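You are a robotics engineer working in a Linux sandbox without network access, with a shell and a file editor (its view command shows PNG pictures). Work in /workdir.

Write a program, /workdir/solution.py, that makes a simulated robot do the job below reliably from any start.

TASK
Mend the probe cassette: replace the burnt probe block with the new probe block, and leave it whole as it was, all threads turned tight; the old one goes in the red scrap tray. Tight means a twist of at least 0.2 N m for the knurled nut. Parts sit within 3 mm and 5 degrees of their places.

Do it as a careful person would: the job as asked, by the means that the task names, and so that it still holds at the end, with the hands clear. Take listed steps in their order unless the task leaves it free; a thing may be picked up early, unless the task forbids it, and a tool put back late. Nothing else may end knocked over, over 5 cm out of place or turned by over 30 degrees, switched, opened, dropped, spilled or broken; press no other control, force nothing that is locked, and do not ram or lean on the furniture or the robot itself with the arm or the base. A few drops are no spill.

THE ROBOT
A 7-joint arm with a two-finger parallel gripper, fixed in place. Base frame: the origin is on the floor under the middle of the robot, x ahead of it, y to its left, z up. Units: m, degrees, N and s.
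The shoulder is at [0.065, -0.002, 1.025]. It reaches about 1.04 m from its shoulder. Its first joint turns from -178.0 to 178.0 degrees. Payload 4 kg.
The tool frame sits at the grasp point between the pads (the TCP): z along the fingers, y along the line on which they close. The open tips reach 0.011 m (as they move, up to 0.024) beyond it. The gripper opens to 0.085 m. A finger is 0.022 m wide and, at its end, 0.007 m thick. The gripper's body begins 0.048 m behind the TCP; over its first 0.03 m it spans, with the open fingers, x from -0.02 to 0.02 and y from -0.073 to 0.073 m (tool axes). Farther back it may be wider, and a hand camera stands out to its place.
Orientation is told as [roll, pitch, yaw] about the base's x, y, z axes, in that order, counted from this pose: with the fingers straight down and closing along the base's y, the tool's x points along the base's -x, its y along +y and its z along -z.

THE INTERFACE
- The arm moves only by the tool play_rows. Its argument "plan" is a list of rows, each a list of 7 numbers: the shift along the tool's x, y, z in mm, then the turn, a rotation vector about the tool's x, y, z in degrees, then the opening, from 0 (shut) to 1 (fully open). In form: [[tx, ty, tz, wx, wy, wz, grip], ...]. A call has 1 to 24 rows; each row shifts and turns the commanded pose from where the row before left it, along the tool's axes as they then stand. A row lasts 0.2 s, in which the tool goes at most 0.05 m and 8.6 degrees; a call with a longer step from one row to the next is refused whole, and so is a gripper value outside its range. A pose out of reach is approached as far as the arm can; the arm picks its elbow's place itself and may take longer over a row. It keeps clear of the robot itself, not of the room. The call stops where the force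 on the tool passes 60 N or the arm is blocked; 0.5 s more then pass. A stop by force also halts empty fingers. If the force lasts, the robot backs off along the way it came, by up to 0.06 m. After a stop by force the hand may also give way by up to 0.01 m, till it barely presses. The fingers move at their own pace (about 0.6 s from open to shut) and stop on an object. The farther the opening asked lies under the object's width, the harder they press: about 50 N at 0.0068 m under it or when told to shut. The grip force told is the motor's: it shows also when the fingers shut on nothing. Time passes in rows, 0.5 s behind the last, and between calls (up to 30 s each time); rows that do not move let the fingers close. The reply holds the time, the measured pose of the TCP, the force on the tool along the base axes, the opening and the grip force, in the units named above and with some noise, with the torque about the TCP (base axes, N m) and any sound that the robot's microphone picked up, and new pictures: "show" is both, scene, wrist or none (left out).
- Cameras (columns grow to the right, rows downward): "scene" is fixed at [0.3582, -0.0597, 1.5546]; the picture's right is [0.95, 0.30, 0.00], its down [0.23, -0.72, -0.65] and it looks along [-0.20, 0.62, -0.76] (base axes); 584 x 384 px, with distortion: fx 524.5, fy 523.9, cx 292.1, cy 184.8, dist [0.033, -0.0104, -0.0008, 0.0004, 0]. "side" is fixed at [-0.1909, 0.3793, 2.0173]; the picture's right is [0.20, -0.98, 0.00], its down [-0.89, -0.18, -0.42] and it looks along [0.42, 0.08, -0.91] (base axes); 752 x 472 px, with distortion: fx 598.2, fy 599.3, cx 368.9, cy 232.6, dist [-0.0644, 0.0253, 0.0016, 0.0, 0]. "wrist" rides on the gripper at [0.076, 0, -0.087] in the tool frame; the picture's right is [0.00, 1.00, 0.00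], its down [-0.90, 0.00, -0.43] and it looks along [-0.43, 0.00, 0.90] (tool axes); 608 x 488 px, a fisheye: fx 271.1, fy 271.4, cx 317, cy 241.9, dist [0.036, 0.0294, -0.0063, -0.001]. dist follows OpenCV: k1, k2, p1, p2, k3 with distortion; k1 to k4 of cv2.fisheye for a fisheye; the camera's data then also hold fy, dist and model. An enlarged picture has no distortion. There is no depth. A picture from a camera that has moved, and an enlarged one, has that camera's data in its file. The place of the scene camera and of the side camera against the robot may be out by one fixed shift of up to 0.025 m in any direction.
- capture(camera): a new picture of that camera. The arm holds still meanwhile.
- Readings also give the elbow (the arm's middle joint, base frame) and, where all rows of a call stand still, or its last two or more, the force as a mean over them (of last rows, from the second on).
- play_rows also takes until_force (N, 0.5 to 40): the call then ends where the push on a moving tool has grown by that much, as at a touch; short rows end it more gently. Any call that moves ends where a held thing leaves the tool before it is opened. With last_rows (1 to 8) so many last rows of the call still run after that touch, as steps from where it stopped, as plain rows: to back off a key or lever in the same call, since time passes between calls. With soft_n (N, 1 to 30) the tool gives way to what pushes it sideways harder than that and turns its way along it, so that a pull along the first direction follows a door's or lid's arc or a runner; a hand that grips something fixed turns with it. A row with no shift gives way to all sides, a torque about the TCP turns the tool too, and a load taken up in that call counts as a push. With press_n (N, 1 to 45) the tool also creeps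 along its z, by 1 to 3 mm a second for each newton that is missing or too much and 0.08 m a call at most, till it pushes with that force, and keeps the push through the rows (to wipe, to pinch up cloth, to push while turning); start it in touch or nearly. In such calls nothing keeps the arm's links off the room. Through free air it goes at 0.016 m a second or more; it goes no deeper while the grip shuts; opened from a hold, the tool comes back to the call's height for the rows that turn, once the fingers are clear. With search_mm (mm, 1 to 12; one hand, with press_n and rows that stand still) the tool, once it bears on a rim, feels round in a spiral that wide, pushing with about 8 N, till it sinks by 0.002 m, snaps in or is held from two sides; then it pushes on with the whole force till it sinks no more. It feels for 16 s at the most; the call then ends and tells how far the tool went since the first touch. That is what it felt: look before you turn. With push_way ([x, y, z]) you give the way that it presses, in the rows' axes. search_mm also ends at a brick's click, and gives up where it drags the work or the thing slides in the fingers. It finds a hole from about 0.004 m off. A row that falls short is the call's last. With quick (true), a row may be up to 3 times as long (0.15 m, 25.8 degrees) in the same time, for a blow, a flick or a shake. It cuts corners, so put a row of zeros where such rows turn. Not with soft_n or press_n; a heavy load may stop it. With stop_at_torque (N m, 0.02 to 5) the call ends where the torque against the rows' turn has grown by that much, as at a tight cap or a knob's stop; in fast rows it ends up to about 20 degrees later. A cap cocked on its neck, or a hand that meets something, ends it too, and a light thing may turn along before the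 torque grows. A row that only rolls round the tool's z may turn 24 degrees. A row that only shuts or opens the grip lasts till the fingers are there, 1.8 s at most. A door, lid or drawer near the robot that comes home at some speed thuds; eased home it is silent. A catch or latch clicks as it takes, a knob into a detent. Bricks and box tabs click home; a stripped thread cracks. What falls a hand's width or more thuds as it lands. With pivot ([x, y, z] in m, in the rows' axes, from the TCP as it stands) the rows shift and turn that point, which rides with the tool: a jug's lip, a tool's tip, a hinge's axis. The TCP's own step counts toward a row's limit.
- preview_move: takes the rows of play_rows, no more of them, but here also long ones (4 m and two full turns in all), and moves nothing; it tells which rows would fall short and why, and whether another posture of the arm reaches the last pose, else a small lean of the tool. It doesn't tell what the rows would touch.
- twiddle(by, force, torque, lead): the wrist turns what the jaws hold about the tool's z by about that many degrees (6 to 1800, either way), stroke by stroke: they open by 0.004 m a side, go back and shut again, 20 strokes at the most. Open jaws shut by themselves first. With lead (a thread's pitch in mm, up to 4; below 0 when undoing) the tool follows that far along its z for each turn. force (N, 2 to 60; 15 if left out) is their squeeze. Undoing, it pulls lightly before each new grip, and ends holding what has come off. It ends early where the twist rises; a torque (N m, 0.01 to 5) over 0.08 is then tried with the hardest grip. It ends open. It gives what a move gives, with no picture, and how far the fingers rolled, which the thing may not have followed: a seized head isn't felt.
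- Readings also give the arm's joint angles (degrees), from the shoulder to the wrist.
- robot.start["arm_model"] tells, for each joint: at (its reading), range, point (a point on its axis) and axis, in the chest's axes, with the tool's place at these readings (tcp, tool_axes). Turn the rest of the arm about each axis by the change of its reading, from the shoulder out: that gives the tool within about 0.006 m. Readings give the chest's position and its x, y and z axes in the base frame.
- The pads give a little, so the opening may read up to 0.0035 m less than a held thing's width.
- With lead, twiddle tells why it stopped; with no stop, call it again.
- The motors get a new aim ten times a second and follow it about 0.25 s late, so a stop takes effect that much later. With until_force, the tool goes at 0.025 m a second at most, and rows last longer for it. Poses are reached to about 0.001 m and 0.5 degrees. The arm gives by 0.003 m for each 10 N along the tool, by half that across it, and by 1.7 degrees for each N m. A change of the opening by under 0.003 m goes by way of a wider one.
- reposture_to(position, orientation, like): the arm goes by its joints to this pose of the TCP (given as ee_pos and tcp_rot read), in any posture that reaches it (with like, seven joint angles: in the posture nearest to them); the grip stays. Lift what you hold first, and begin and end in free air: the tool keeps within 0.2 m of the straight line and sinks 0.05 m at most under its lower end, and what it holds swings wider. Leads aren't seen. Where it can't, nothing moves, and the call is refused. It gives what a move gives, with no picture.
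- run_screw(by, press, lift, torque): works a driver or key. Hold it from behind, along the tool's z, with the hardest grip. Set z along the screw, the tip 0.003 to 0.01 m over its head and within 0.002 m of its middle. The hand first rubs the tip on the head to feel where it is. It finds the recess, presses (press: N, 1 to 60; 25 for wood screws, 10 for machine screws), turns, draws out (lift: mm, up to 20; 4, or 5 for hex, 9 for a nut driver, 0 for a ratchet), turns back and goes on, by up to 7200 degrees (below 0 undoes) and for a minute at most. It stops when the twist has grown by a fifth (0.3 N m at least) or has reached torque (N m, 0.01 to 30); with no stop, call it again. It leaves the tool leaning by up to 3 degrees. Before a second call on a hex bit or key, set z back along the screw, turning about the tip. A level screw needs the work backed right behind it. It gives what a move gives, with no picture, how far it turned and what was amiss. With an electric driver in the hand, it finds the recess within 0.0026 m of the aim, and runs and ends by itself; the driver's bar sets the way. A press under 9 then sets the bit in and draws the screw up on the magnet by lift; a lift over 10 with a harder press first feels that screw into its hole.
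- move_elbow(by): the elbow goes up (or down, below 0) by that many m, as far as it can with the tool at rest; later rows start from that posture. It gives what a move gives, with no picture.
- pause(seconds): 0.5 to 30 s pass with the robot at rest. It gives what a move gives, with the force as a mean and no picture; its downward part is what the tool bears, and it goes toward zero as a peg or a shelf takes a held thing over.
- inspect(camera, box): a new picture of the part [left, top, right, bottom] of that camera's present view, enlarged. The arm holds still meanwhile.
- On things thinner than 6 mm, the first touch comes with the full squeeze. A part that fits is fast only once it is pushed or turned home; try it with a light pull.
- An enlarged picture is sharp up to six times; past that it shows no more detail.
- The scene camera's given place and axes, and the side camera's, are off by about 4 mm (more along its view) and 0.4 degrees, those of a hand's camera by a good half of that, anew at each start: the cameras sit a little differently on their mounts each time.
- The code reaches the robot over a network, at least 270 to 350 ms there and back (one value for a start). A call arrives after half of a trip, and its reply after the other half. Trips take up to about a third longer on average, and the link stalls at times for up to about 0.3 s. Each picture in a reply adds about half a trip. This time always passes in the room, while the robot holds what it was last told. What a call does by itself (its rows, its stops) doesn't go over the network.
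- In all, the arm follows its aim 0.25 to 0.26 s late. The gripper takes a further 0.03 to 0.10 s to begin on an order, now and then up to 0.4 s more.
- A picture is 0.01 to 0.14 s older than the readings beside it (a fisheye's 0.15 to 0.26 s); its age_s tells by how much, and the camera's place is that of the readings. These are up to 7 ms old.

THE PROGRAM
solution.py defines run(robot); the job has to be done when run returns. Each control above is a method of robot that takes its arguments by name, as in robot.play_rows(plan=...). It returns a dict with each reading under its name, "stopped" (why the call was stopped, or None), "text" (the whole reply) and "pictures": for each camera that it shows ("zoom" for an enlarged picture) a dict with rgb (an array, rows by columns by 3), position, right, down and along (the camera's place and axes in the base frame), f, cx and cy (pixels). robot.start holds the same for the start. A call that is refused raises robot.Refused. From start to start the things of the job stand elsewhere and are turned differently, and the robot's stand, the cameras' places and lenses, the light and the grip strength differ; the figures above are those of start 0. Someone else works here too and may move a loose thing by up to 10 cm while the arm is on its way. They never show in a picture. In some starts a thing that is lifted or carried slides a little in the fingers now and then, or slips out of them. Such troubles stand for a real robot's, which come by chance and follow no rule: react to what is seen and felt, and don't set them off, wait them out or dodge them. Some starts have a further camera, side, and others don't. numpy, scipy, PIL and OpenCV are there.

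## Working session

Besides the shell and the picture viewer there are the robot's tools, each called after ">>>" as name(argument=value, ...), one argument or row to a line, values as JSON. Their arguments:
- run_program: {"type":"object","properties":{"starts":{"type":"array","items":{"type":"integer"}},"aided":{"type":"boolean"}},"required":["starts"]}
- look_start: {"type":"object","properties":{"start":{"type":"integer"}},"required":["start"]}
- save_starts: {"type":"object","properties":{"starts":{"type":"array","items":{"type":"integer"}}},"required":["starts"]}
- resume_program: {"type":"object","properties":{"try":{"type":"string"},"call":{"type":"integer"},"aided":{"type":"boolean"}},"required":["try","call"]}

Start 0 reads:
clock: 0.0
ee_pos: [-0.1224, 0.3558, 1.0691]
tcp_rot: [0.0, 0.0, 0.0]
force: [0.7, 0.7, 0.4]
ft_torque: [0.02, -0.01, -0.02]
gripper_width: 0.0855
grip_force: 0.0
joint angles: [68.6, 31.2, -79.7, 86.5, 30.7, 87.6, 32.0]
elbow: [0.1461, 0.1945, 1.3885]
chest position: [-0.0, -0.0, 1.0248]
chest axes: [[1.0, 0.0, 0.0], [0.0, 1.0, 0.0], [0.0, 0.0, 1.0]]
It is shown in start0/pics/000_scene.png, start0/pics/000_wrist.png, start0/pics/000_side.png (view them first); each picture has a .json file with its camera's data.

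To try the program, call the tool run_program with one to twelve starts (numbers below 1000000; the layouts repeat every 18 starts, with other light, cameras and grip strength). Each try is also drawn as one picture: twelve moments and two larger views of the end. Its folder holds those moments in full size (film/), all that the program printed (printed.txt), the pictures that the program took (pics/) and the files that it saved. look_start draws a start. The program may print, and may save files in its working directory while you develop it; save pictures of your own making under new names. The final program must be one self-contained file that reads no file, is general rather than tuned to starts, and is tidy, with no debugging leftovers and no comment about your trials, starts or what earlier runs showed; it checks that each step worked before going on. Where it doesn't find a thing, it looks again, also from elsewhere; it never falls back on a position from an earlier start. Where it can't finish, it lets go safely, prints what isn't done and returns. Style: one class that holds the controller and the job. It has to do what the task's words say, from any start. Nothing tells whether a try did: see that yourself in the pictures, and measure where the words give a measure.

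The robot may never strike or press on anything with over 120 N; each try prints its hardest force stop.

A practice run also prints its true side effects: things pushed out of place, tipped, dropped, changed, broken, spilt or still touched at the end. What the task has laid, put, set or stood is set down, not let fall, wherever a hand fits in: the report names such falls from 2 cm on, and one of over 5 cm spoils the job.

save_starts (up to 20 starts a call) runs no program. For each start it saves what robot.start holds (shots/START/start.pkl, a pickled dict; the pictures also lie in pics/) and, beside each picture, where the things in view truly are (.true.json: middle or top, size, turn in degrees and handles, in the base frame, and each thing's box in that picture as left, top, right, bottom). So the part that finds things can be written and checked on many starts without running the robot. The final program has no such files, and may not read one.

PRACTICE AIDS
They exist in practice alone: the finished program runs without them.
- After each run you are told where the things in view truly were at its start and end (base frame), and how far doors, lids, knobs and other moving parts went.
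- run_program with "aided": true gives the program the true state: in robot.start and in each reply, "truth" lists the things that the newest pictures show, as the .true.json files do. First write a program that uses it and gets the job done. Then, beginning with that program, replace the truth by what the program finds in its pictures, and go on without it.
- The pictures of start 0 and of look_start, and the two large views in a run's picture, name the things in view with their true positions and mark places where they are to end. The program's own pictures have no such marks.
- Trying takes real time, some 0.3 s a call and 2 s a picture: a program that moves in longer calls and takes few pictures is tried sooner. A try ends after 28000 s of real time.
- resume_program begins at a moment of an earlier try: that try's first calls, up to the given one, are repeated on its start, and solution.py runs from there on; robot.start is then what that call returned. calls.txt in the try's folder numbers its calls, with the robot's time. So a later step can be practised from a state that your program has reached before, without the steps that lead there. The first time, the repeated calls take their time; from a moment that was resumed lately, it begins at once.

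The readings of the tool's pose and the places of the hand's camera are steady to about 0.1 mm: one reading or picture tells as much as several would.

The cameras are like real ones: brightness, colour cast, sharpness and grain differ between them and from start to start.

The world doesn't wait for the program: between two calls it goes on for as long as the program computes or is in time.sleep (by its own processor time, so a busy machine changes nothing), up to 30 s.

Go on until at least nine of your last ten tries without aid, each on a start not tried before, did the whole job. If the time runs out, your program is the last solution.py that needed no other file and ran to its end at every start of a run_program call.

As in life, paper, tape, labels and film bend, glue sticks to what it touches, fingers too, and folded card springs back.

```bash
cd /workdir; ls -laR . | head -60; for f in start0/pics/*.json; do echo $f; cat $f; echo; done; nproc; free -g; python3 -c "import cv2, numpy, scipy, PIL; print(cv2.__version__, numpy.__version__, scipy.__version__, PIL.__version__)"
```

```text
.:
total 16
drwxr-xr-x  4 agent agent 4096 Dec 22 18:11 .
drwxr-xr-x 22 root  root  4096 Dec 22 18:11 ..
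drwxr-xr-x  2 agent agent 4096 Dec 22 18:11 pics
drwxr-xr-x  3 agent agent 4096 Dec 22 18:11 start0

./pics:
total 8
drwxr-xr-x 2 agent agent 4096 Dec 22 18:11 .
drwxr-xr-x 4 agent agent 4096 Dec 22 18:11 ..

./start0:
total 12
drwxr-xr-x 3 agent agent 4096 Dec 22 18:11 .
drwxr-xr-x 4 agent agent 4096 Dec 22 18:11 ..
drwxr-xr-x 2 agent agent 4096 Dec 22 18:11 pics

./start0/pics:
total 1132
drwxr-xr-x 2 agent agent   4096 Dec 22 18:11 .
drwxr-xr-x 3 agent agent   4096 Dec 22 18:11 ..
-rw-r--r-- 1 agent agent    274 Jan  1  1970 000_scene.json
-rw-r--r-- 1 agent agent 310463 Jan  1  1970 000_scene.png
-rw-r--r-- 1 agent agent    274 Jan  1  1970 000_side.json
-rw-r--r-- 1 agent agent 456775 Jan  1  1970 000_side.png
-rw-r--r-- 1 agent agent    273 Jan  1  1970 000_wrist.json
-rw-r--r-- 1 agent agent 366250 Jan  1  1970 000_wrist.png
start0/pics/000_scene.json
{"position": [0.3582, -0.0597, 1.5546], "right": [0.9526, 0.3043, 0.0], "down": [0.231, -0.7231, -0.651], "along": [-0.1981, 0.6201, -0.7591], "f": 524.5, "cx": 292.1, "cy": 184.8, "fy": 523.9, "dist": [0.033, -0.0104, -0.0008, 0.0004, 0], "model": "radial", "age_s": 0.094}
start0/pics/000_side.json
{"position": [-0.1909, 0.3793, 2.0173], "right": [0.1964, -0.9805, 0.0], "down": [-0.8879, -0.1778, -0.4242], "along": [0.4159, 0.0833, -0.9056], "f": 598.2, "cx": 368.9, "cy": 232.6, "fy": 599.3, "dist": [-0.0644, 0.0253, 0.0016, 0.0, 0], "model": "radial", "age_s": 0.099}
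start0/pics/000_wrist.json
{"position": [-0.1976, 0.3554, 1.1565], "right": [0.0018, 1.0, -0.0005], "down": [0.9026, -0.0015, 0.4305], "along": [0.4305, -0.0013, -0.9026], "f": 271.1, "cx": 317.0, "cy": 241.9, "fy": 271.4, "dist": [0.036, 0.0294, -0.0063, -0.001], "model": "fisheye", "age_s": 0.186}
2
               total        used        free      shared  buff/cache   available
Mem:               3           0           3           0           0           3
Swap:              0           0           0
4.12.0 2.3.5 1.16.1 12.3.0
```

View /workdir/start0/pics/000_scene.png

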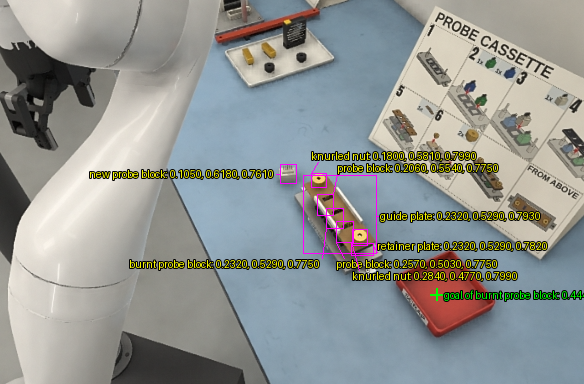

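View /workdir/start0/pics/000_wrist.png

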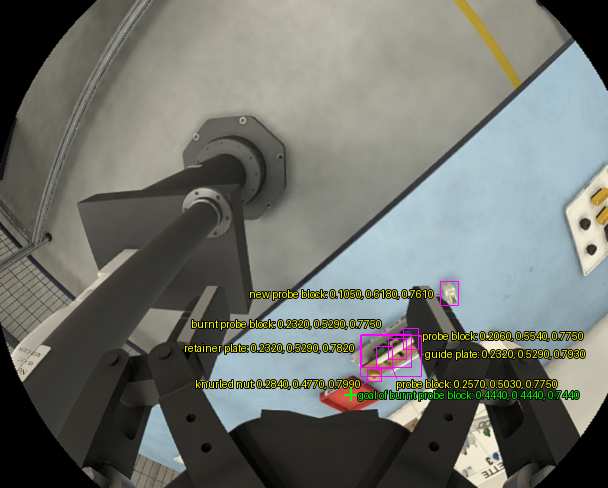

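View /workdir/start0/pics/000_side.png

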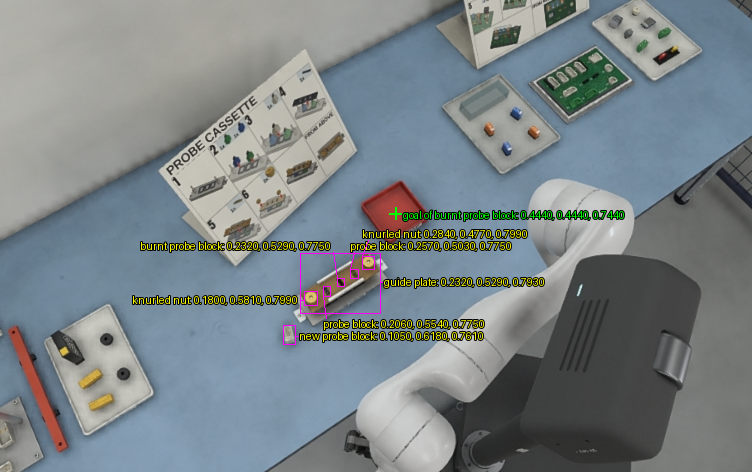

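>>> save_starts(
  starts=[0,1,2,3,4,5,6,7,8,9,10,11,12,13,14,15,16,17],
)

```text
shots/0: start.pkl, pics/000_scene.true.json, pics/000_wrist.true.json, pics/000_side.true.json
shots/1: start.pkl, pics/000_scene.true.json, pics/000_wrist.true.json, pics/000_side.true.json
shots/2: start.pkl, pics/000_scene.true.json, pics/000_wrist.true.json, pics/000_side.true.json
shots/3: start.pkl, pics/000_scene.true.json, pics/000_wrist.true.json, pics/000_side.true.json
shots/4: start.pkl, pics/000_scene.true.json, pics/000_wrist.true.json, pics/000_side.true.json
shots/5: start.pkl, pics/000_scene.true.json, pics/000_wrist.true.json, pics/000_side.true.json
shots/6: start.pkl, pics/000_scene.true.json, pics/000_wrist.true.json, pics/000_side.true.json
shots/7: start.pkl, pics/000_scene.true.json, pics/000_wrist.true.json, pics/000_side.true.json
shots/8: start.pkl, pics/000_scene.true.json, pics/000_wrist.true.json, pics/000_side.true.json
shots/9: start.pkl, pics/000_scene.true.json, pics/000_wrist.true.json, pics/000_side.true.json
shots/10: start.pkl, pics/000_scene.true.json, pics/000_wrist.true.json, pics/000_side.true.json
shots/11: start.pkl, pics/000_scene.true.json, pics/000_wrist.true.json, pics/000_side.true.json
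shots/12: start.pkl, pics/000_scene.true.json, pics/000_wrist.true.json, pics/000_side.true.json
shots/13: start.pkl, pics/000_scene.true.json, pics/000_wrist.true.json, pics/000_side.true.json
shots/14: start.pkl, pics/000_scene.true.json, pics/000_wrist.true.json, pics/000_side.true.json
shots/15: start.pkl, pics/000_scene.true.json, pics/000_wrist.true.json, pics/000_side.true.json
shots/16: start.pkl, pics/000_scene.true.json, pics/000_wrist.true.json, pics/000_side.true.json
shots/17: start.pkl, pics/000_scene.true.json, pics/000_wrist.true.json, pics/000_side.true.json
```

```bash
cd /workdir; ls -R shots/0; cat shots/0/pics/*.true.json; python3 -c "
import pickle
d=pickle.load(open('shots/0/start.pkl','rb'))
for k,v in d.items():
    if k=='pictures':
        for c,p in v.items(): print(c,{a:(b.shape if a=='rgb' else b) for a,b in p.items()})
    else: print(k,':',v)
"
```

```text
shots/0:
pics
start.pkl

shots/0/pics:
000_scene.json
000_scene.png
000_scene.true.json
000_side.json
000_side.png
000_side.true.json
000_wrist.json
000_wrist.png
000_wrist.true.json
{"time_s": 0.0, "things": [{"name": "probe block", "centre": [0.206, 0.554, 0.775], "size": [0.02, 0.032, 0.043], "yaw": -45.0, "tilt": 0, "foot_top_z": [0.754, 0.797], "box": [317, 194, 333, 215]}, {"name": "probe block", "centre": [0.257, 0.503, 0.775], "size": [0.02, 0.032, 0.043], "yaw": -45.0, "tilt": 0, "foot_top_z": [0.754, 0.797], "box": [336, 221, 353, 242]}, {"name": "new probe block", "centre": [0.105, 0.618, 0.761], "size": [0.02, 0.032, 0.043], "yaw": 115.0, "tilt": 0, "foot_top_z": [0.74, 0.783], "box": [280, 164, 296, 183]}, {"name": "retainer plate", "centre": [0.232, 0.529, 0.782], "size": [0.176, 0.044, 0.008], "yaw": -45.0, "tilt": 0, "foot_top_z": [0.778, 0.786], "box": [351, 243, 373,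 255]}, {"name": "guide plate", "centre": [0.232, 0.529, 0.793], "size": [0.176, 0.052, 0.014], "yaw": -45.0, "tilt": 0, "foot_top_z": [0.786, 0.8], "box": [303, 175, 376, 253]}, {"name": "knurled nut", "centre": [0.18, 0.581, 0.799], "size": [0.026, 0.026, 0.018], "yaw": -45.0, "tilt": 0, "foot_top_z": [0.79, 0.808], "box": [311, 173, 326, 187]}, {"name": "knurled nut", "centre": [0.284, 0.477, 0.799], "size": [0.026, 0.026, 0.018], "yaw": -45.0, "tilt": 0, "foot_top_z": [0.79, 0.808], "box": [352, 229, 367, 245]}, {"name": "burnt probe block", "centre": [0.232, 0.529, 0.775], "size": [0.02, 0.032, 0.043], "yaw": -45.0, "tilt": 0, "foot_top_z": [0.754, 0.797], "box": [326, 208, 343, 228]}, {"name": "red scrap tray", "top": [0.444, 0.444, 0.744], "size": [0.108, 0.108], "yaw": -45.0}]}{"time_s": 0.0, "things": [{"name": "probe block", "centre": [0.206, 0.554, 0.775], "size": [0.02, 0.032, 0.043], "yaw": -45.0, "tilt": 0, "foot_top_z": [0.754, 0.797], "box": [323, 286, 330, 296]}, {"name": "probe block", "centre": [0.257, 0.503, 0.775], "size": [0.02, 0.032, 0.043], "yaw": -45.0, "tilt": 0, "foot_top_z": [0.754, 0.797], "box": [350, 269, 358, 278]}, {"name": "new probe block", "centre": [0.105, 0.618, 0.761], "size": [0.02, 0.032, 0.043], "yaw": 115.0, "tilt": 0, "foot_top_z": [0.74, 0.783], "box": [283, 325, 295, 344]}, {"name": "retainer plate", "centre": [0.232, 0.529, 0.782], "size": [0.176, 0.044, 0.008], "yaw": -45.0, "tilt": 0, "foot_top_z": [0.778, 0.786]}, {"name": "guide plate", "centre": [0.232, 0.529, 0.793], "size": [0.176, 0.052, 0.014], "yaw": -45.0, "tilt": 0, "foot_top_z": [0.786, 0.8], "box": [300, 253, 380, 313]}, {"name": "knurled nut", "centre": [0.18, 0.581, 0.799], "size": [0.026, 0.026, 0.018], "yaw": -45.0, "tilt": 0, "foot_top_z": [0.79, 0.808],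 "box": [304, 291, 317, 305]}, {"name": "knurled nut", "centre": [0.284, 0.477, 0.799], "size": [0.026, 0.026, 0.018], "yaw": -45.0, "tilt": 0, "foot_top_z": [0.79, 0.808], "box": [362, 256, 374, 269]}, {"name": "burnt probe block", "centre": [0.232, 0.529, 0.775], "size": [0.02, 0.032, 0.043], "yaw": -45.0, "tilt": 0, "foot_top_z": [0.754, 0.797], "box": [337, 278, 344, 286]}, {"name": "red scrap tray", "top": [0.444, 0.444, 0.744], "size": [0.108, 0.108], "yaw": -45.0}]}{"time_s": 0.0, "things": [{"name": "probe block", "centre": [0.206, 0.554, 0.775], "size": [0.02, 0.032, 0.043], "yaw": -45.0, "tilt": 0, "foot_top_z": [0.754, 0.797], "box": [403, 328, 418, 349]}, {"name": "probe block", "centre": [0.257, 0.503, 0.775], "size": [0.02, 0.032, 0.043], "yaw": -45.0, "tilt": 0, "foot_top_z": [0.754, 0.797], "box": [376, 346, 392, 368]}, {"name": "new probe block", "centre": [0.105, 0.618, 0.761], "size": [0.02, 0.032, 0.043], "yaw": 115.0, "tilt": 0, "foot_top_z": [0.74, 0.783], "box": [440, 281, 458, 305]}, {"name": "retainer plate", "centre": [0.232, 0.529, 0.782], "size": [0.176, 0.044, 0.008], "yaw": -45.0, "tilt": 0, "foot_top_z": [0.778, 0.786], "box": [361, 334, 411, 367]}, {"name": "guide plate", "centre": [0.232, 0.529, 0.793], "size": [0.176, 0.052, 0.014], "yaw": -45.0, "tilt": 0, "foot_top_z": [0.786, 0.8], "box": [360, 335, 421, 376]}, {"name": "knurled nut", "centre": [0.18, 0.581, 0.799], "size": [0.026, 0.026, 0.018], "yaw": -45.0, "tilt": 0, "foot_top_z": [0.79, 0.808]}, {"name": "knurled nut", "centre": [0.284, 0.477, 0.799], "size": [0.026, 0.026, 0.018], "yaw": -45.0, "tilt": 0, "foot_top_z": [0.79, 0.808], "box": [367, 369, 381, 381]}, {"name": "burnt probe block", "centre": [0.232, 0.529, 0.775], "size": [0.02, 0.032, 0.043], "yaw": -45.0, "tilt": 0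, "foot_top_z": [0.754, 0.797], "box": [388, 338, 406, 359]}, {"name": "red scrap tray", "top": [0.444, 0.444, 0.744], "size": [0.108, 0.108], "yaw": -45.0}]}stopped : None
text : clock: 0.0
ee_pos: [-0.1224, 0.3558, 1.0691]
tcp_rot: [0.0, 0.0, 0.0]
force: [0.7, 0.7, 0.4]
ft_torque: [0.02, -0.01, -0.02]
gripper_width: 0.0855
grip_force: 0.0
joint angles: [68.6, 31.2, -79.7, 86.5, 30.7, 87.6, 32.0]
elbow: [0.1461, 0.1945, 1.3885]
chest position: [-0.0, -0.0, 1.0248]
chest axes: [[1.0, 0.0, 0.0], [0.0, 1.0, 0.0], [0.0, 0.0, 1.0]]
clock : 0.0
ee_pos : [-0.1224, 0.3558, 1.0691]
tcp_rot : [0.0, 0.0, 0.0]
force : [0.7, 0.7, 0.4]
ft_torque : [0.02, -0.01, -0.02]
gripper_width : 0.0855
grip_force : 0.0
joint angles : [68.6, 31.2, -79.7, 86.5, 30.7, 87.6, 32.0]
elbow : [0.1461, 0.1945, 1.3885]
chest position : [-0.0, -0.0, 1.0248]
chest axes : [[1.0, 0.0, 0.0], [0.0, 1.0, 0.0], [0.0, 0.0, 1.0]]
scene {'position': array([ 0.3582, -0.0597,  1.5546]), 'right': array([0.9526, 0.3043, 0.    ]), 'down': array([ 0.231 , -0.7231, -0.651 ]), 'along': array([-0.1981,  0.6201, -0.7591]), 'f': 524.5, 'cx': 292.1, 'cy': 184.8, 'fy': 523.9, 'dist': array([ 0.033 , -0.0104, -0.0008,  0.0004,  0.    ]), 'model': 'radial', 'age_s': 0.094, 'rgb': (384, 584, 3)}
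wrist {'position': array([-0.1976,  0.3554,  1.1565]), 'right': array([ 1.8e-03,  1.0e+00, -5.0e-04]), 'down': array([ 0.9026, -0.0015,  0.4305]), 'along': array([ 0.4305, -0.0013, -0.9026]), 'f': 271.1, 'cx': 317.0, 'cy': 241.9, 'fy': 271.4, 'dist': array([ 0.036 ,  0.0294, -0.0063, -0.001 ]), 'model': 'fisheye', 'age_s': 0.186, 'rgb': (488, 608, 3)}
side {'position': array([-0.1909,  0.3793,  2.0173]), 'right': array([ 0.1964, -0.9805,  0.    ]), 'down': array([-0.8879, -0.1778, -0.4242]), 'along': array([ 0.4159,  0.0833, -0.9056]), 'f': 598.2, 'cx': 368.9, 'cy': 232.6, 'fy': 599.3, 'dist': array([-0.0644,  0.0253,  0.0016,  0.    ,  0.    ]), 'model': 'radial', 'age_s': 0.099, 'rgb': (472, 752, 3)}
arm_model : {'at': [68.6, 31.2, -79.71, 86.5, 30.68, 87.64, 31.98], 'range': [[-175.0, 175.0], [-126.0, 126.0], [-175.0, 175.0], [2.0, 145.0], [-175.0, 175.0], [-117.0, 117.0], [-175.0, 175.0]], 'point': [[0.06, 0.0, -0.1284], [0.065, -0.002, 0.0], [0.1107, 0.0972, 0.18], [0.1474, 0.1941, 0.3632], [-0.0322, 0.2999, 0.358], [-0.122, 0.3559, 0.3538], [-0.1222, 0.3558, 0.1863]], 'axis': [[0.0, 0.0, 1.0], [-0.9311, 0.3648, 0.0], [-0.189, -0.4823, -0.8554], [-0.4734, -0.7184, 0.5097], [0.8472, -0.5297, 0.0402], [-0.5302, -0.8479, -0.0001], [0.0008, -0.0007, 1.0]], 'slides': [False, False, False, False, False, False, False], 'tcp': [-0.1223, 0.3559, 0.0443], 'tool_axes': [[-1.0, 0.0006, 0.0008], [0.0006, 1.0, 0.0007], [-0.0008, 0.0007, -1.0]]}
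```

```bash
cd /workdir; python3 -c "
import pickle, numpy as np, cv2
ims=[];ims2=[]
for s in range(18):
    d=pickle.load(open(f'shots/{s}/start.pkl','rb'))
    print(s,d['ee_pos'],d['tcp_rot'],{c:(p['rgb'].shape,p['position'],p['f']) for c,p in d['pictures'].items()}, d['chest position'] if 'chest position' in d else '')
    im=cv2.resize(d['pictures']['scene']['rgb'],(584,384)).copy()
    cv2.putText(im,str(s),(10,30),0,1,(255,255,0),2)
    ims.append(im)
for k in range(2):
    M=np.vstack([np.hstack(ims[k*9+i*3:k*9+i*3+3]) for i in range(3)])
    cv2.imwrite(f'/tmp/m{k}.png',M[...,::-1])
"
```

```text
0 [-0.1224, 0.3558, 1.0691] [0.0, 0.0, 0.0] {'scene': ((384, 584, 3), array([ 0.3582, -0.0597,  1.5546]), 524.5), 'wrist': ((488, 608, 3), array([-0.1976,  0.3554,  1.1565]), 271.1), 'side': ((472, 752, 3), array([-0.1909,  0.3793,  2.0173]), 598.2)} [-0.0, -0.0, 1.0248]
1 [0.3322, 0.3179, 1.0234] [0.0, 0.0, 0.0] {'scene': ((384, 584, 3), array([-0.151 ,  0.7476,  1.5269]), 530.1), 'wrist': ((488, 608, 3), array([0.2559, 0.3178, 1.1108]), 271.1), 'side': ((472, 752, 3), array([-0.0844,  0.2273,  1.9701]), 598.2)} [-0.0, 0.0, 1.0248]
2 [0.2175, 0.3777, 1.0923] [0.0, 0.0, 0.0] {'scene': ((384, 584, 3), array([-0.2095,  0.6152,  1.5488]), 451.4), 'wrist': ((488, 608, 3), array([0.1412, 0.3776, 1.1795]), 271.1), 'side': ((472, 752, 3), array([0.2807, 0.3135, 1.7011]), 598.2)} [0.0001, 0.0001, 1.0247]
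3 [0.0362, 0.4584, 1.022] [0.0, 0.0, 0.0] {'scene': ((384, 584, 3), array([0.6338, 0.0277, 1.5085]), 511.2), 'wrist': ((488, 608, 3), array([-0.0393,  0.458 ,  1.1093]), 271.1), 'side': ((472, 752, 3), array([0.3667, 0.6205, 1.7015]), 497.4)} [0.0001, -0.0001, 1.0248]
4 [0.3016, 0.3473, 1.0926] [0.0, 0.0, 0.0] {'scene': ((384, 584, 3), array([-0.2272,  0.7482,  1.3459]), 530.1), 'wrist': ((488, 608, 3), array([0.2258, 0.3474, 1.1801]), 271.1), 'side': ((472, 752, 3), array([-0.0573,  0.4304,  1.9838]), 598.2)} [-0.0, 0.0002, 1.0248]
5 [-0.1183, 0.3572, 1.0783] [0.0, 0.0, 0.0] {'scene': ((384, 584, 3), array([-0.3336,  0.8478,  1.338 ]), 520.8), 'wrist': ((488, 608, 3), array([-0.1935,  0.3572,  1.1657]), 271.1), 'side': ((472, 752, 3), array([0.1895, 0.2942, 1.722 ]), 598.2)} [-0.0, -0.0002, 1.025]
6 [0.4668, 0.3285, 1.0201] [0.1, -0.1, 0.0] {'scene': ((384, 584, 3), array([-0.4717,  0.7417,  1.6813]), 530.1), 'wrist': ((488, 608, 3), array([0.3908, 0.328 , 1.1072]), 271.1), 'side': ((472, 752, 3), array([0.0616, 0.4511, 1.6611]), 565.4)} [-0.0, 0.0, 1.0247]
7 [0.1091, 0.4463, 1.0176] [0.1, -0.1, 0.0] {'scene': ((384, 584, 3), array([ 0.5254, -0.168 ,  1.397 ]), 530.1), 'wrist': ((488, 608, 3), array([0.0328, 0.4463, 1.1047]), 271.1), 'side': ((472, 752, 3), array([0.189 , 0.4429, 1.6971]), 509.6)} [0.0, 0.0, 1.0249]
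8 [0.1533, 0.4352, 1.0833] [0.0, 0.0, 0.0] {'scene': ((384, 584, 3), array([0.0833, 0.7759, 1.4021]), 530.1), 'wrist': ((488, 608, 3), array([0.0777, 0.4357, 1.1706]), 271.1), 'side': ((472, 752, 3), array([0.2011, 0.2428, 1.7051]), 581.4)} [0.0001, -0.0, 1.0248]
9 [0.2336, 0.3965, 1.0124] [0.0, 0.0, 0.0] {'scene': ((384, 584, 3), array([-0.2019,  0.7659,  1.4746]), 530.1), 'wrist': ((488, 608, 3), array([0.1575, 0.3963, 1.0998]), 271.1), 'side': ((472, 752, 3), array([0.1433, 0.2879, 2.0623]), 598.2)} [-0.0002, -0.0001, 1.0248]
10 [0.111, 0.3594, 1.1046] [0.0, 0.0, 0.0] {'scene': ((384, 584, 3), array([ 0.6108, -0.2648,  1.6749]), 530.1), 'wrist': ((488, 608, 3), array([0.0348, 0.3595, 1.192 ]), 271.1), 'side': ((472, 752, 3), array([0.1833, 0.2426, 1.6434]), 578.2)} [0.0001, 0.0001, 1.0248]
11 [0.3442, -0.305, 1.0738] [0.0, 0.0, 0.0] {'scene': ((384, 584, 3), array([0.2335, 0.5793, 1.8807]), 530.1), 'wrist': ((488, 608, 3), array([ 0.2689, -0.3045,  1.1613]), 271.1), 'side': ((472, 752, 3), array([ 0.2698, -0.0985,  1.7141]), 594.8)} [0.0001, -0.0002, 1.0247]
12 [0.1358, 0.4393, 1.0771] [0.0, 0.0, 0.0] {'scene': ((384, 584, 3), array([ 0.6458, -0.0818,  1.4708]), 530.1), 'wrist': ((488, 608, 3), array([0.0604, 0.4396, 1.1644]), 271.1), 'side': ((472, 752, 3), array([0.2465, 0.4134, 1.7088]), 598.2)} [-0.0001, 0.0001, 1.0249]
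13 [0.4135, 0.1813, 1.0264] [0.0, 0.0, 0.0] {'scene': ((384, 584, 3), array([ 0.1771, -0.277 ,  1.5342]), 530.1), 'wrist': ((488, 608, 3), array([0.3371, 0.1814, 1.1141]), 271.1), 'side': ((472, 752, 3), array([0.3028, 0.4208, 1.7244]), 387.9)} [0.0, -0.0001, 1.0249]
14 [0.0929, 0.4499, 1.0358] [0.1, -0.1, 0.0] {'scene': ((384, 584, 3), array([-0.3348,  0.6666,  1.3486]), 530.1), 'wrist': ((488, 608, 3), array([0.0167, 0.4496, 1.1228]), 271.1), 'side': ((472, 752, 3), array([0.1236, 0.2779, 2.024 ]), 598.2)} [-0.0, -0.0001, 1.0248]
15 [0.0037, 0.3764, 1.0668] [0.0, 0.0, 0.0] {'scene': ((384, 584, 3), array([-0.2269,  0.8918,  1.3497]), 497.5), 'wrist': ((488, 608, 3), array([-0.0716,  0.3759,  1.1541]), 271.1), 'side': ((472, 752, 3), array([0.1079, 0.4396, 1.7111]), 480.0)} [-0.0, -0.0, 1.0247]
16 [0.3046, 0.3445, 1.0137] [0.0, 0.0, 0.0] {'scene': ((384, 584, 3), array([-0.3484,  0.705 ,  1.8291]), 530.1), 'wrist': ((488, 608, 3), array([0.2288, 0.345 , 1.101 ]), 271.1), 'side': ((472, 752, 3), array([0.2557, 0.3236, 1.6847]), 598.2)} [0.0, -0.0002, 1.0248]
17 [0.3478, 0.3008, 1.0626] [0.0, 0.0, 0.0] {'scene': ((384, 584, 3), array([-0.4192,  0.5579,  1.4369]), 513.6), 'wrist': ((488, 608, 3), array([0.2715, 0.3014, 1.1496]), 271.1), 'side': ((472, 752, 3), array([0.2112, 0.3682, 1.7716]), 598.2)} [-0.0002, -0.0, 1.0249]
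```

View /tmp/m0.png

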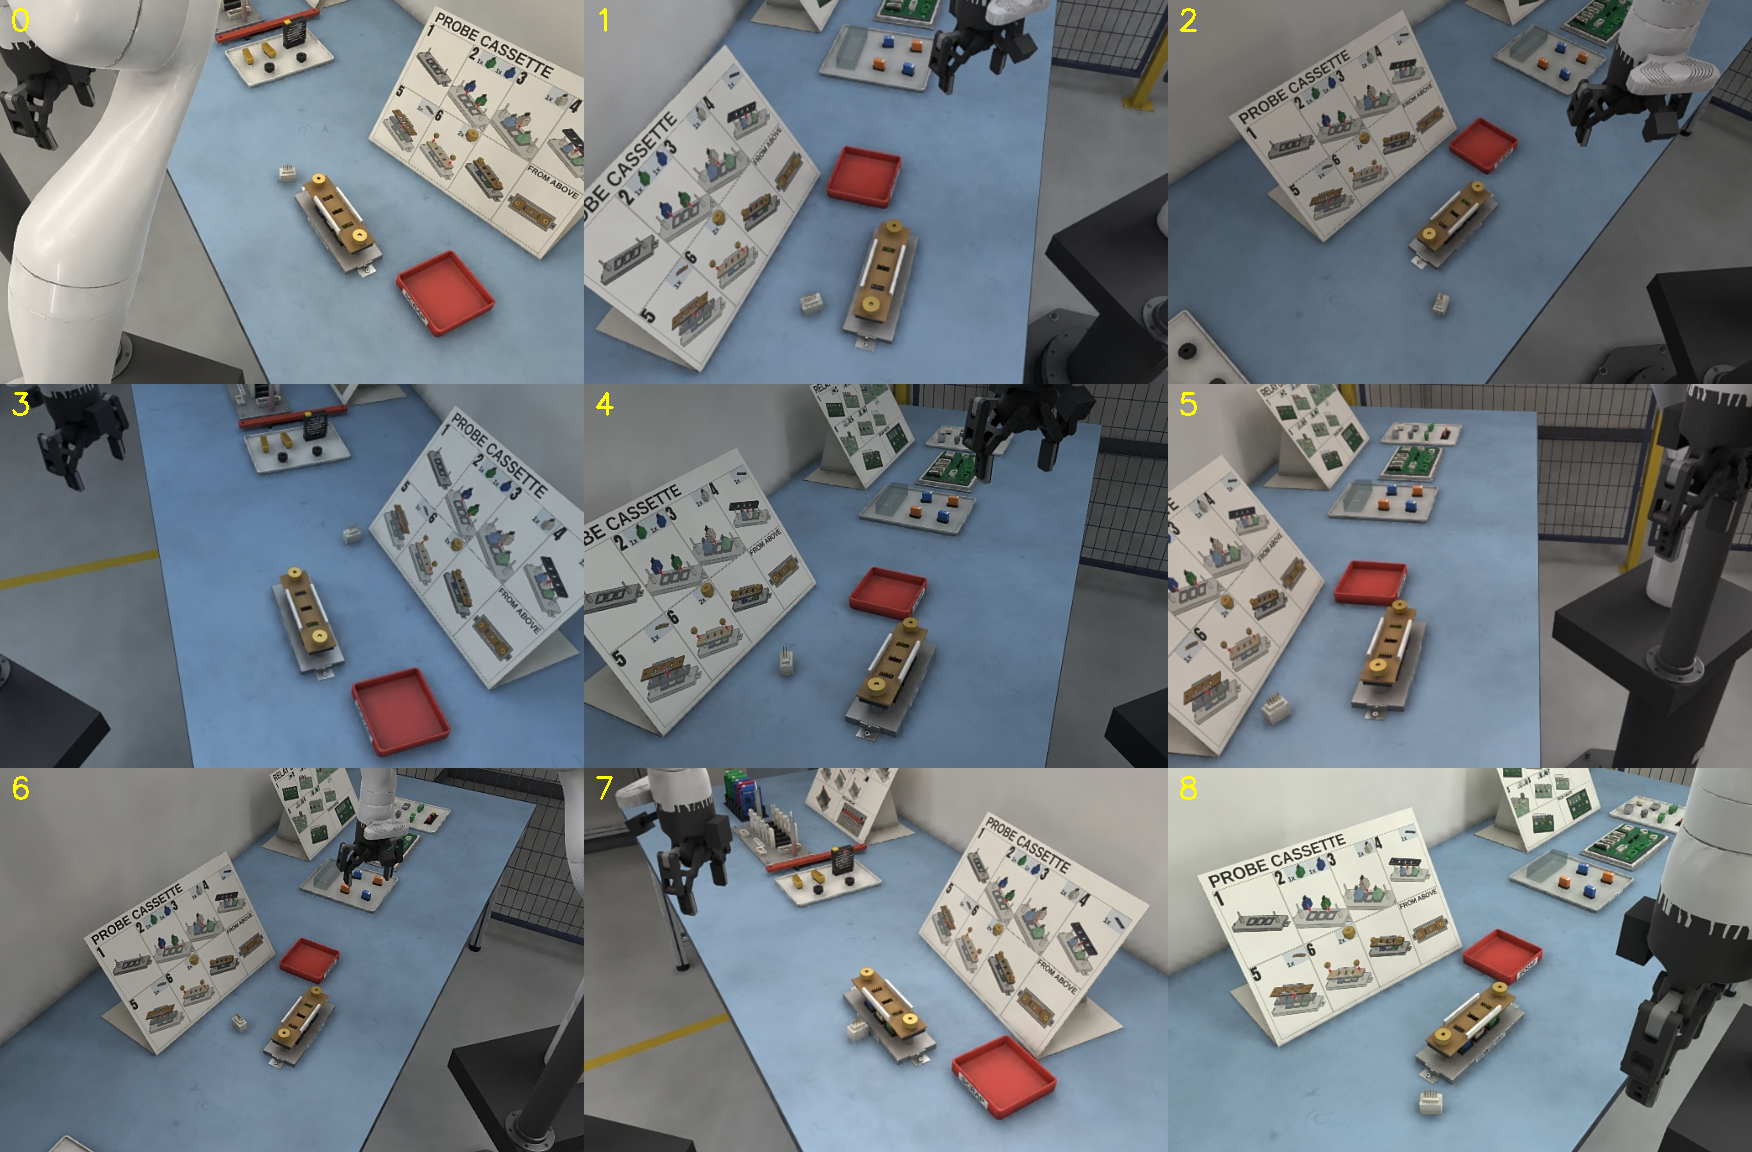

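View /tmp/m1.png

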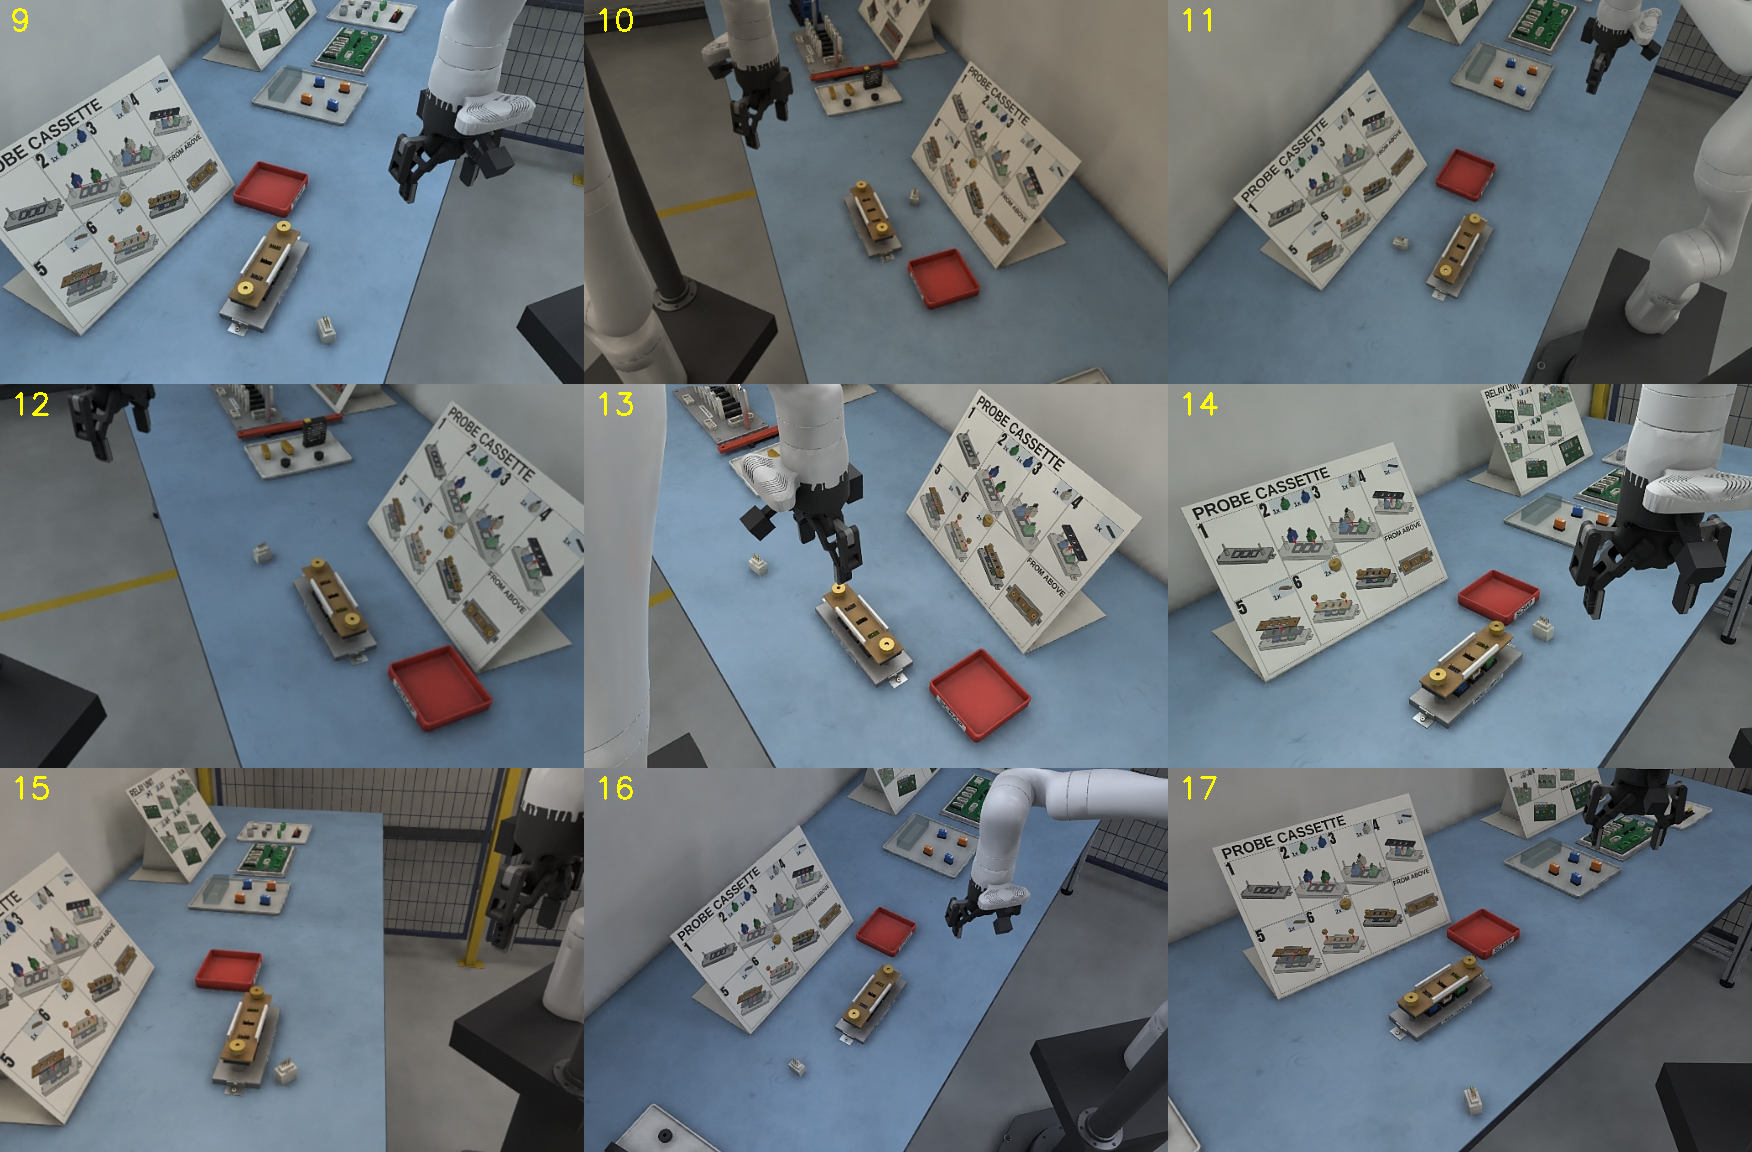

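```bash
cd /workdir; python3 -c "
import json,glob
for s in range(18):
    seen={}
    for c in ['scene','side','wrist']:
        for t in json.load(open(f'shots/{s}/pics/000_{c}.true.json'))['things']:
            seen[(t['name'],tuple(t.get('centre',t.get('top'))))]=t
    print('--',s)
    for k,t in sorted(seen.items()): print('   ',k[0],k[1],t['size'],t['yaw'])
" | awk 'NR<=62 || /--|guide|new|burnt|tray/' | head -130
```

```text
-- 0
    burnt probe block (0.232, 0.529, 0.775) [0.02, 0.032, 0.043] -45.0
    guide plate (0.232, 0.529, 0.793) [0.176, 0.052, 0.014] -45.0
    knurled nut (0.18, 0.581, 0.799) [0.026, 0.026, 0.018] -45.0
    knurled nut (0.284, 0.477, 0.799) [0.026, 0.026, 0.018] -45.0
    new probe block (0.105, 0.618, 0.761) [0.02, 0.032, 0.043] 115.0
    probe block (0.206, 0.554, 0.775) [0.02, 0.032, 0.043] -45.0
    probe block (0.257, 0.503, 0.775) [0.02, 0.032, 0.043] -45.0
    red scrap tray (0.444, 0.444, 0.744) [0.108, 0.108] -45.0
    retainer plate (0.232, 0.529, 0.782) [0.176, 0.044, 0.008] -45.0
-- 1
    burnt probe block (0.232, 0.529, 0.775) [0.02, 0.032, 0.043] -45.0
    guide plate (0.232, 0.529, 0.793) [0.176, 0.052, 0.014] -45.0
    knurled nut (0.18, 0.581, 0.799) [0.026, 0.026, 0.018] -45.0
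    knurled nut (0.284, 0.477, 0.799) [0.026, 0.026, 0.018] -45.0
    new probe block (0.251, 0.651, 0.761) [0.02, 0.032, 0.043] -9.0
    power relay (0.674, 0.2, 0.757) [0.013, 0.029, 0.027] -55.0
    probe block (0.206, 0.554, 0.775) [0.02, 0.032, 0.043] -45.0
    probe block (0.257, 0.503, 0.775) [0.02, 0.032, 0.043] -45.0
    red scrap tray (0.444, 0.444, 0.744) [0.108, 0.108] -45.0
    retainer plate (0.232, 0.529, 0.782) [0.176, 0.044, 0.008] -45.0
    scrap tray (0.444, 0.444, 0.752) [0.12, 0.12, 0.025] -45.0
-- 2
    burnt probe block (0.303, 0.6, 0.775) [0.02, 0.032, 0.043] -45.0
    guide plate (0.303, 0.6, 0.793) [0.176, 0.052, 0.014] -45.0
    knurled nut (0.25, 0.652, 0.799) [0.026, 0.026, 0.018] -45.0
    knurled nut (0.355, 0.547, 0.799) [0.026, 0.026, 0.018] -45.0
    new probe block (0.129, 0.638, 0.761) [0.02, 0.032, 0.043] -113.0
    probe block (0.277, 0.625, 0.775) [0.02, 0.032, 0.043] -45.0
    probe block (0.328, 0.574, 0.775) [0.02, 0.032, 0.043] -45.0
    red scrap tray (0.515, 0.515, 0.744) [0.108, 0.108] -45.0
    retainer plate (0.303, 0.6, 0.782) [0.176, 0.044, 0.008] -45.0
-- 3
    burnt probe block (0.373, 0.529, 0.775) [0.02, 0.032, 0.043] -45.0
    guide plate (0.373, 0.529, 0.793) [0.176, 0.052, 0.014] -45.0
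    knurled nut (0.321, 0.581, 0.799) [0.026, 0.026, 0.018] -45.0
    knurled nut (0.426, 0.477, 0.799) [0.026, 0.026, 0.018] -45.0
    new probe block (0.355, 0.773, 0.761) [0.02, 0.032, 0.043] 143.0
    probe block (0.348, 0.554, 0.775) [0.02, 0.032, 0.043] -45.0
    probe block (0.399, 0.503, 0.775) [0.02, 0.032, 0.043] -45.0
    red scrap tray (0.585, 0.444, 0.744) [0.108, 0.108] -45.0
    retainer plate (0.373, 0.529, 0.782) [0.176, 0.044, 0.008] -45.0
-- 4
    burnt probe block (0.338, 0.494, 0.775) [0.02, 0.032, 0.043] -45.0
    guide plate (0.338, 0.494, 0.793) [0.176, 0.052, 0.014] -45.0
    knurled nut (0.286, 0.546, 0.799) [0.026, 0.026, 0.018] -45.0
    knurled nut (0.39, 0.441, 0.799) [0.026, 0.026, 0.018] -45.0
    new probe block (0.435, 0.642, 0.761) [0.02, 0.032, 0.043] 75.0
    probe block (0.313, 0.519, 0.775) [0.02, 0.032, 0.043] -45.0
    probe block (0.363, 0.468, 0.775) [0.02, 0.032, 0.043] -45.0
    red scrap tray (0.55, 0.409, 0.744) [0.108, 0.108] -45.0
    retainer plate (0.338, 0.494, 0.782) [0.176, 0.044, 0.008] -45.0
    scrap tray (0.55, 0.409, 0.752) [0.12, 0.12, 0.025] -45.0
-- 5
    burnt probe block (0.232, 0.529, 0.775) [0.02, 0.032, 0.043] -45.0
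    guide plate (0.232, 0.529, 0.793) [0.176, 0.052, 0.014] -45.0
    knurled nut (0.18, 0.581, 0.799) [0.026, 0.026, 0.018] -45.0
    knurled nut (0.284, 0.477, 0.799) [0.026, 0.026, 0.018] -45.0
    new probe block (0.243, 0.72, 0.761) [0.02, 0.032, 0.043] -170.0
    probe block (0.206, 0.554, 0.775) [0.02, 0.032, 0.043] -45.0
    probe block (0.257, 0.503, 0.775) [0.02, 0.032, 0.043] -45.0
    red scrap tray (0.444, 0.444, 0.744) [0.108, 0.108] -45.0
-- 6
    burnt probe block (0.303, 0.529, 0.775) [0.02, 0.032, 0.043] -45.0
    guide plate (0.303, 0.529, 0.793) [0.176, 0.052, 0.014] -45.0
    new probe block (0.348, 0.663, 0.761) [0.02, 0.032, 0.043] 114.0
    red scrap tray (0.515, 0.444, 0.744) [0.108, 0.108] -45.0
    scrap tray (0.515, 0.444, 0.752) [0.12, 0.12, 0.025] -45.0
-- 7
    burnt probe block (0.373, 0.529, 0.775) [0.02, 0.032, 0.043] -45.0
    guide plate (0.373, 0.529, 0.793) [0.176, 0.052, 0.014] -45.0
    new probe block (0.333, 0.481, 0.761) [0.02, 0.032, 0.043] 141.0
    red scrap tray (0.585, 0.444, 0.744) [0.108, 0.108] -45.0
-- 8
    burnt probe block (0.488, 0.26, 0.775) [0.02, 0.032, 0.043] -90.0
    guide plate (0.488, 0.26, 0.793) [0.176, 0.052, 0.014] -90.0
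    new probe block (0.443, 0.413, 0.761) [0.02, 0.032, 0.043] -52.0
    red scrap tray (0.578, 0.05, 0.744) [0.108, 0.108] -90.0
-- 9
    burnt probe block (0.373, 0.6, 0.775) [0.02, 0.032, 0.043] -45.0
    guide plate (0.373, 0.6, 0.793) [0.176, 0.052, 0.014] -45.0
    new probe block (0.235, 0.549, 0.761) [0.02, 0.032, 0.043] -95.0
    red scrap tray (0.585, 0.515, 0.744) [0.108, 0.108] -45.0
-- 10
    burnt probe block (0.232, 0.529, 0.775) [0.02, 0.032, 0.043] -45.0
    guide plate (0.232, 0.529, 0.793) [0.176, 0.052, 0.014] -45.0
    new probe block (0.295, 0.646, 0.761) [0.02, 0.032, 0.043] -165.0
    red scrap tray (0.444, 0.444, 0.744) [0.108, 0.108] -45.0
-- 11
    burnt probe block (0.488, 0.06, 0.775) [0.02, 0.032, 0.043] -90.0
    guide plate (0.488, 0.06, 0.793) [0.176, 0.052, 0.014] -90.0
    new probe block (0.628, 0.099, 0.761) [0.02, 0.032, 0.043] -76.0
    red scrap tray (0.578, -0.15, 0.744) [0.108, 0.108] -90.0
    scrap tray (0.578, -0.15, 0.752) [0.12, 0.12, 0.025] -90.0
-- 12
    burnt probe block (0.444, 0.529, 0.775) [0.02, 0.032, 0.043] -45.0
    guide plate (0.444, 0.529, 0.793) [0.176, 0.052, 0.014] -45.0
    new probe block (0.26, 0.614, 0.761) [0.02, 0.032, 0.043] -36.0
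    red scrap tray (0.656, 0.444, 0.744) [0.108, 0.108] -45.0
-- 13
    burnt probe block (0.488, 0.21, 0.775) [0.02, 0.032, 0.043] -90.0
    guide plate (0.488, 0.21, 0.793) [0.176, 0.052, 0.014] -90.0
    new probe block (0.41, 0.466, 0.761) [0.02, 0.032, 0.043] 13.0
    red scrap tray (0.578, 0.0, 0.744) [0.108, 0.108] -90.0
    scrap tray (0.578, 0.0, 0.752) [0.12, 0.12, 0.025] -90.0
-- 14
    burnt probe block (0.303, 0.6, 0.775) [0.02, 0.032, 0.043] -45.0
    guide plate (0.303, 0.6, 0.793) [0.176, 0.052, 0.014] -45.0
    new probe block (0.401, 0.453, 0.761) [0.02, 0.032, 0.043] 131.0
    red scrap tray (0.515, 0.515, 0.744) [0.108, 0.108] -45.0
-- 15
    burnt probe block (0.338, 0.564, 0.775) [0.02, 0.032, 0.043] -45.0
    guide plate (0.338, 0.564, 0.793) [0.176, 0.052, 0.014] -45.0
    new probe block (0.234, 0.559, 0.761) [0.02, 0.032, 0.043] 180.0
    red scrap tray (0.55, 0.479, 0.744) [0.108, 0.108] -45.0
-- 16
    burnt probe block (0.338, 0.564, 0.775) [0.02, 0.032, 0.043] -45.0
    guide plate (0.338, 0.564, 0.793) [0.176, 0.052, 0.014] -45.0
    new probe block (0.211, 0.762, 0.761) [0.02, 0.032, 0.043] -50.0
    red scrap tray (0.55, 0.479, 0.744) [0.108, 0.108] -45.0
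    scrap tray (0.55, 0.479, 0.752) [0.12, 0.12, 0.025] -45.0
-- 17
    burnt probe block (0.303, 0.6, 0.775) [0.02, 0.032, 0.043] -45.0
    guide plate (0.303, 0.6, 0.793) [0.176, 0.052, 0.014] -45.0
    new probe block (0.073, 0.544, 0.761) [0.02, 0.032, 0.043] 106.0
    red scrap tray (0.515, 0.515, 0.744) [0.108, 0.108] -45.0
    scrap tray (0.515, 0.515, 0.752) [0.12, 0.12, 0.025] -45.0
```

```bash
mkdir -p /workdir/dev; cd /workdir; cat > dev/base.py <<'EOF'
import numpy as np, cv2, pickle
from scipy.spatial.transform import Rotation as Rot
R0 = np.diag([-1.0, 1.0, -1.0])
def rpy2R(r): return Rot.from_euler('xyz', r, degrees=True).as_matrix() @ R0
def Rdown(yaw, pitch=0, roll=0): return rpy2R([roll, pitch, yaw])
class Arm:
    def __init__(s, robot):
        s.r = robot; s.last = robot.start
        s.p = np.array(robot.start['ee_pos']); s.R = rpy2R(robot.start['tcp_rot']); s.g = 1.0
        s.n = 0
    def note(s, rep, tag=''):
        s.last = rep
        print(tag, 't', rep['clock'], 'p', rep['ee_pos'], 'rot', rep['tcp_rot'], 'F', rep['force'], 'T', rep['ft_torque'], 'w', rep['gripper_width'], rep['grip_force'], 'J', rep['joint angles'], 'stop', rep['stopped'])
        extra = [l for l in rep['text'].split('\n') if l.split(':')[0] not in ('clock','ee_pos','tcp_rot','force','ft_torque','gripper_width','grip_force','joint angles','elbow','chest position','chest axes')]
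        if extra: print('    ', extra)
        return rep
    def sync(s):
        s.p = np.array(s.last['ee_pos']); s.R = rpy2R(s.last['tcp_rot'])
    def move(s, p=None, R=None, g=None, step=0.04, rstep=8, tag='move', tail=0, **kw):
        p = s.p if p is None else np.array(p, float); R = s.R if R is None else R
        g = s.g if g is None else g
        rv = Rot.from_matrix(s.R.T @ R).as_rotvec()
        n = int(max(1, np.ceil(np.linalg.norm(p - s.p) / step), np.ceil(np.degrees(np.linalg.norm(rv)) / rstep)))
        rows = []; Rc = s.R.copy(); d = (p - s.p) / n
        for i in range(n):
            rows.append([*(Rc.T @ d * 1000), *np.degrees(rv / n), g]); Rc = Rc @ Rot.from_rotvec(rv / n).as_matrix()
        rows += [[0, 0, 0, 0, 0, 0, g]] * tail
        s.g = g
        for i in range(0, len(rows), 24):
            rep = s.note(s.r.play_rows(plan=[[float(v) for v in r] for r in rows[i:i + 24]], **kw), tag)
            if rep['stopped']:
                s.sync(); return rep
        s.p, s.R = p, R
        return rep
    def grip(s, g): return s.move(g=g, tag='grip')
    def save(s, rep, name):
        pickle.dump(rep, open(f'{name}.pkl', 'wb'))
        return rep
    def cap(s, name, cam='wrist'): return s.save(s.r.capture(camera=cam), name)
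    def zoom(s, name, box, cam='wrist'): return s.save(s.r.inspect(camera=cam, box=[int(b) for b in box]), name)
def project(pic, P):
    P = np.atleast_2d(P) - pic['position']
    x, y, z = P @ pic['right'], P @ pic['down'], P @ pic['along']
    m = pic.get('model'); d = pic.get('dist')
    if m == 'fisheye':
        r = np.hypot(x, y) + 1e-12; t = np.arctan2(r, z)
        td = t * (1 + d[0] * t**2 + d[1] * t**4 + d[2] * t**6 + d[3] * t**8)
        u, v = td * x / r, td * y / r
    else:
        u, v = x / z, y / z
        if d is not None:
            r2 = u * u + v * v; k = 1 + d[0] * r2 + d[1] * r2**2 + d[4] * r2**3
            u, v = u * k + 2 * d[2] * u * v + d[3] * (r2 + 2 * u * u), v * k + d[2] * (r2 + 2 * v * v) + 2 * d[3] * u * v
    return np.stack([pic['f'] * u + pic['cx'], pic.get('fy', pic['f']) * v + pic['cy']], -1)
def truth(rep, name): return [t for t in rep['truth'] if t['name'] == name]
EOF
cat > dev/e1.py <<'EOF'
def run(robot):
    a = Arm(robot)
    print(robot.start['truth'])
    c = np.array(truth(robot.start, 'guide plate')[0]['centre']); yaw = truth(robot.start, 'guide plate')[0]['yaw']
    nb = np.array(truth(robot.start, 'new probe block')[0]['centre'])
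    pic = robot.start['pictures']['scene']
    a.zoom('sheet1', [0, 30, 290, 280], 'scene')
    a.zoom('sheet2', [60, 60, 290, 180], 'scene')
    a.zoom('sheet3', [60, 140, 290, 260], 'scene')
    u = project(pic, c)[0]
    a.zoom('cas', [u[0]-70, u[1]-55, u[0]+70, u[1]+55], 'scene')
    u = project(pic, nb)[0]
    a.zoom('nb', [u[0]-48, u[1]-32, u[0]+48, u[1]+32], 'scene')
    for k, dy in enumerate([90, 0, 180]):
        a.move([c[0], c[1], 0.95], Rdown(yaw + dy))
        a.move([c[0], c[1], 0.87], Rdown(yaw + dy))
        rep = a.cap(f'w{k}')
        u = project(rep['pictures']['wrist'], c)[0]
        a.zoom(f'wz{k}', [u[0]-150, u[1]-150, u[0]+150, u[1]+150])
        a.move([c[0], c[1], 0.95], Rdown(yaw + dy))
    a.move([nb[0], nb[1], 0.95], Rdown(yaw + 90))
    a.move([nb[0], nb[1], 0.83], Rdown(yaw + 90))
    rep = a.cap(f'n')
    u = project(rep['pictures']['wrist'], nb)[0]
    a.zoom(f'nz', [u[0]-60, u[1]-50, u[0]+60, u[1]+50])
    print(rep['text'], rep.keys())
EOF
cat dev/base.py dev/e1.py > solution.py
```

```text
(no output)
```

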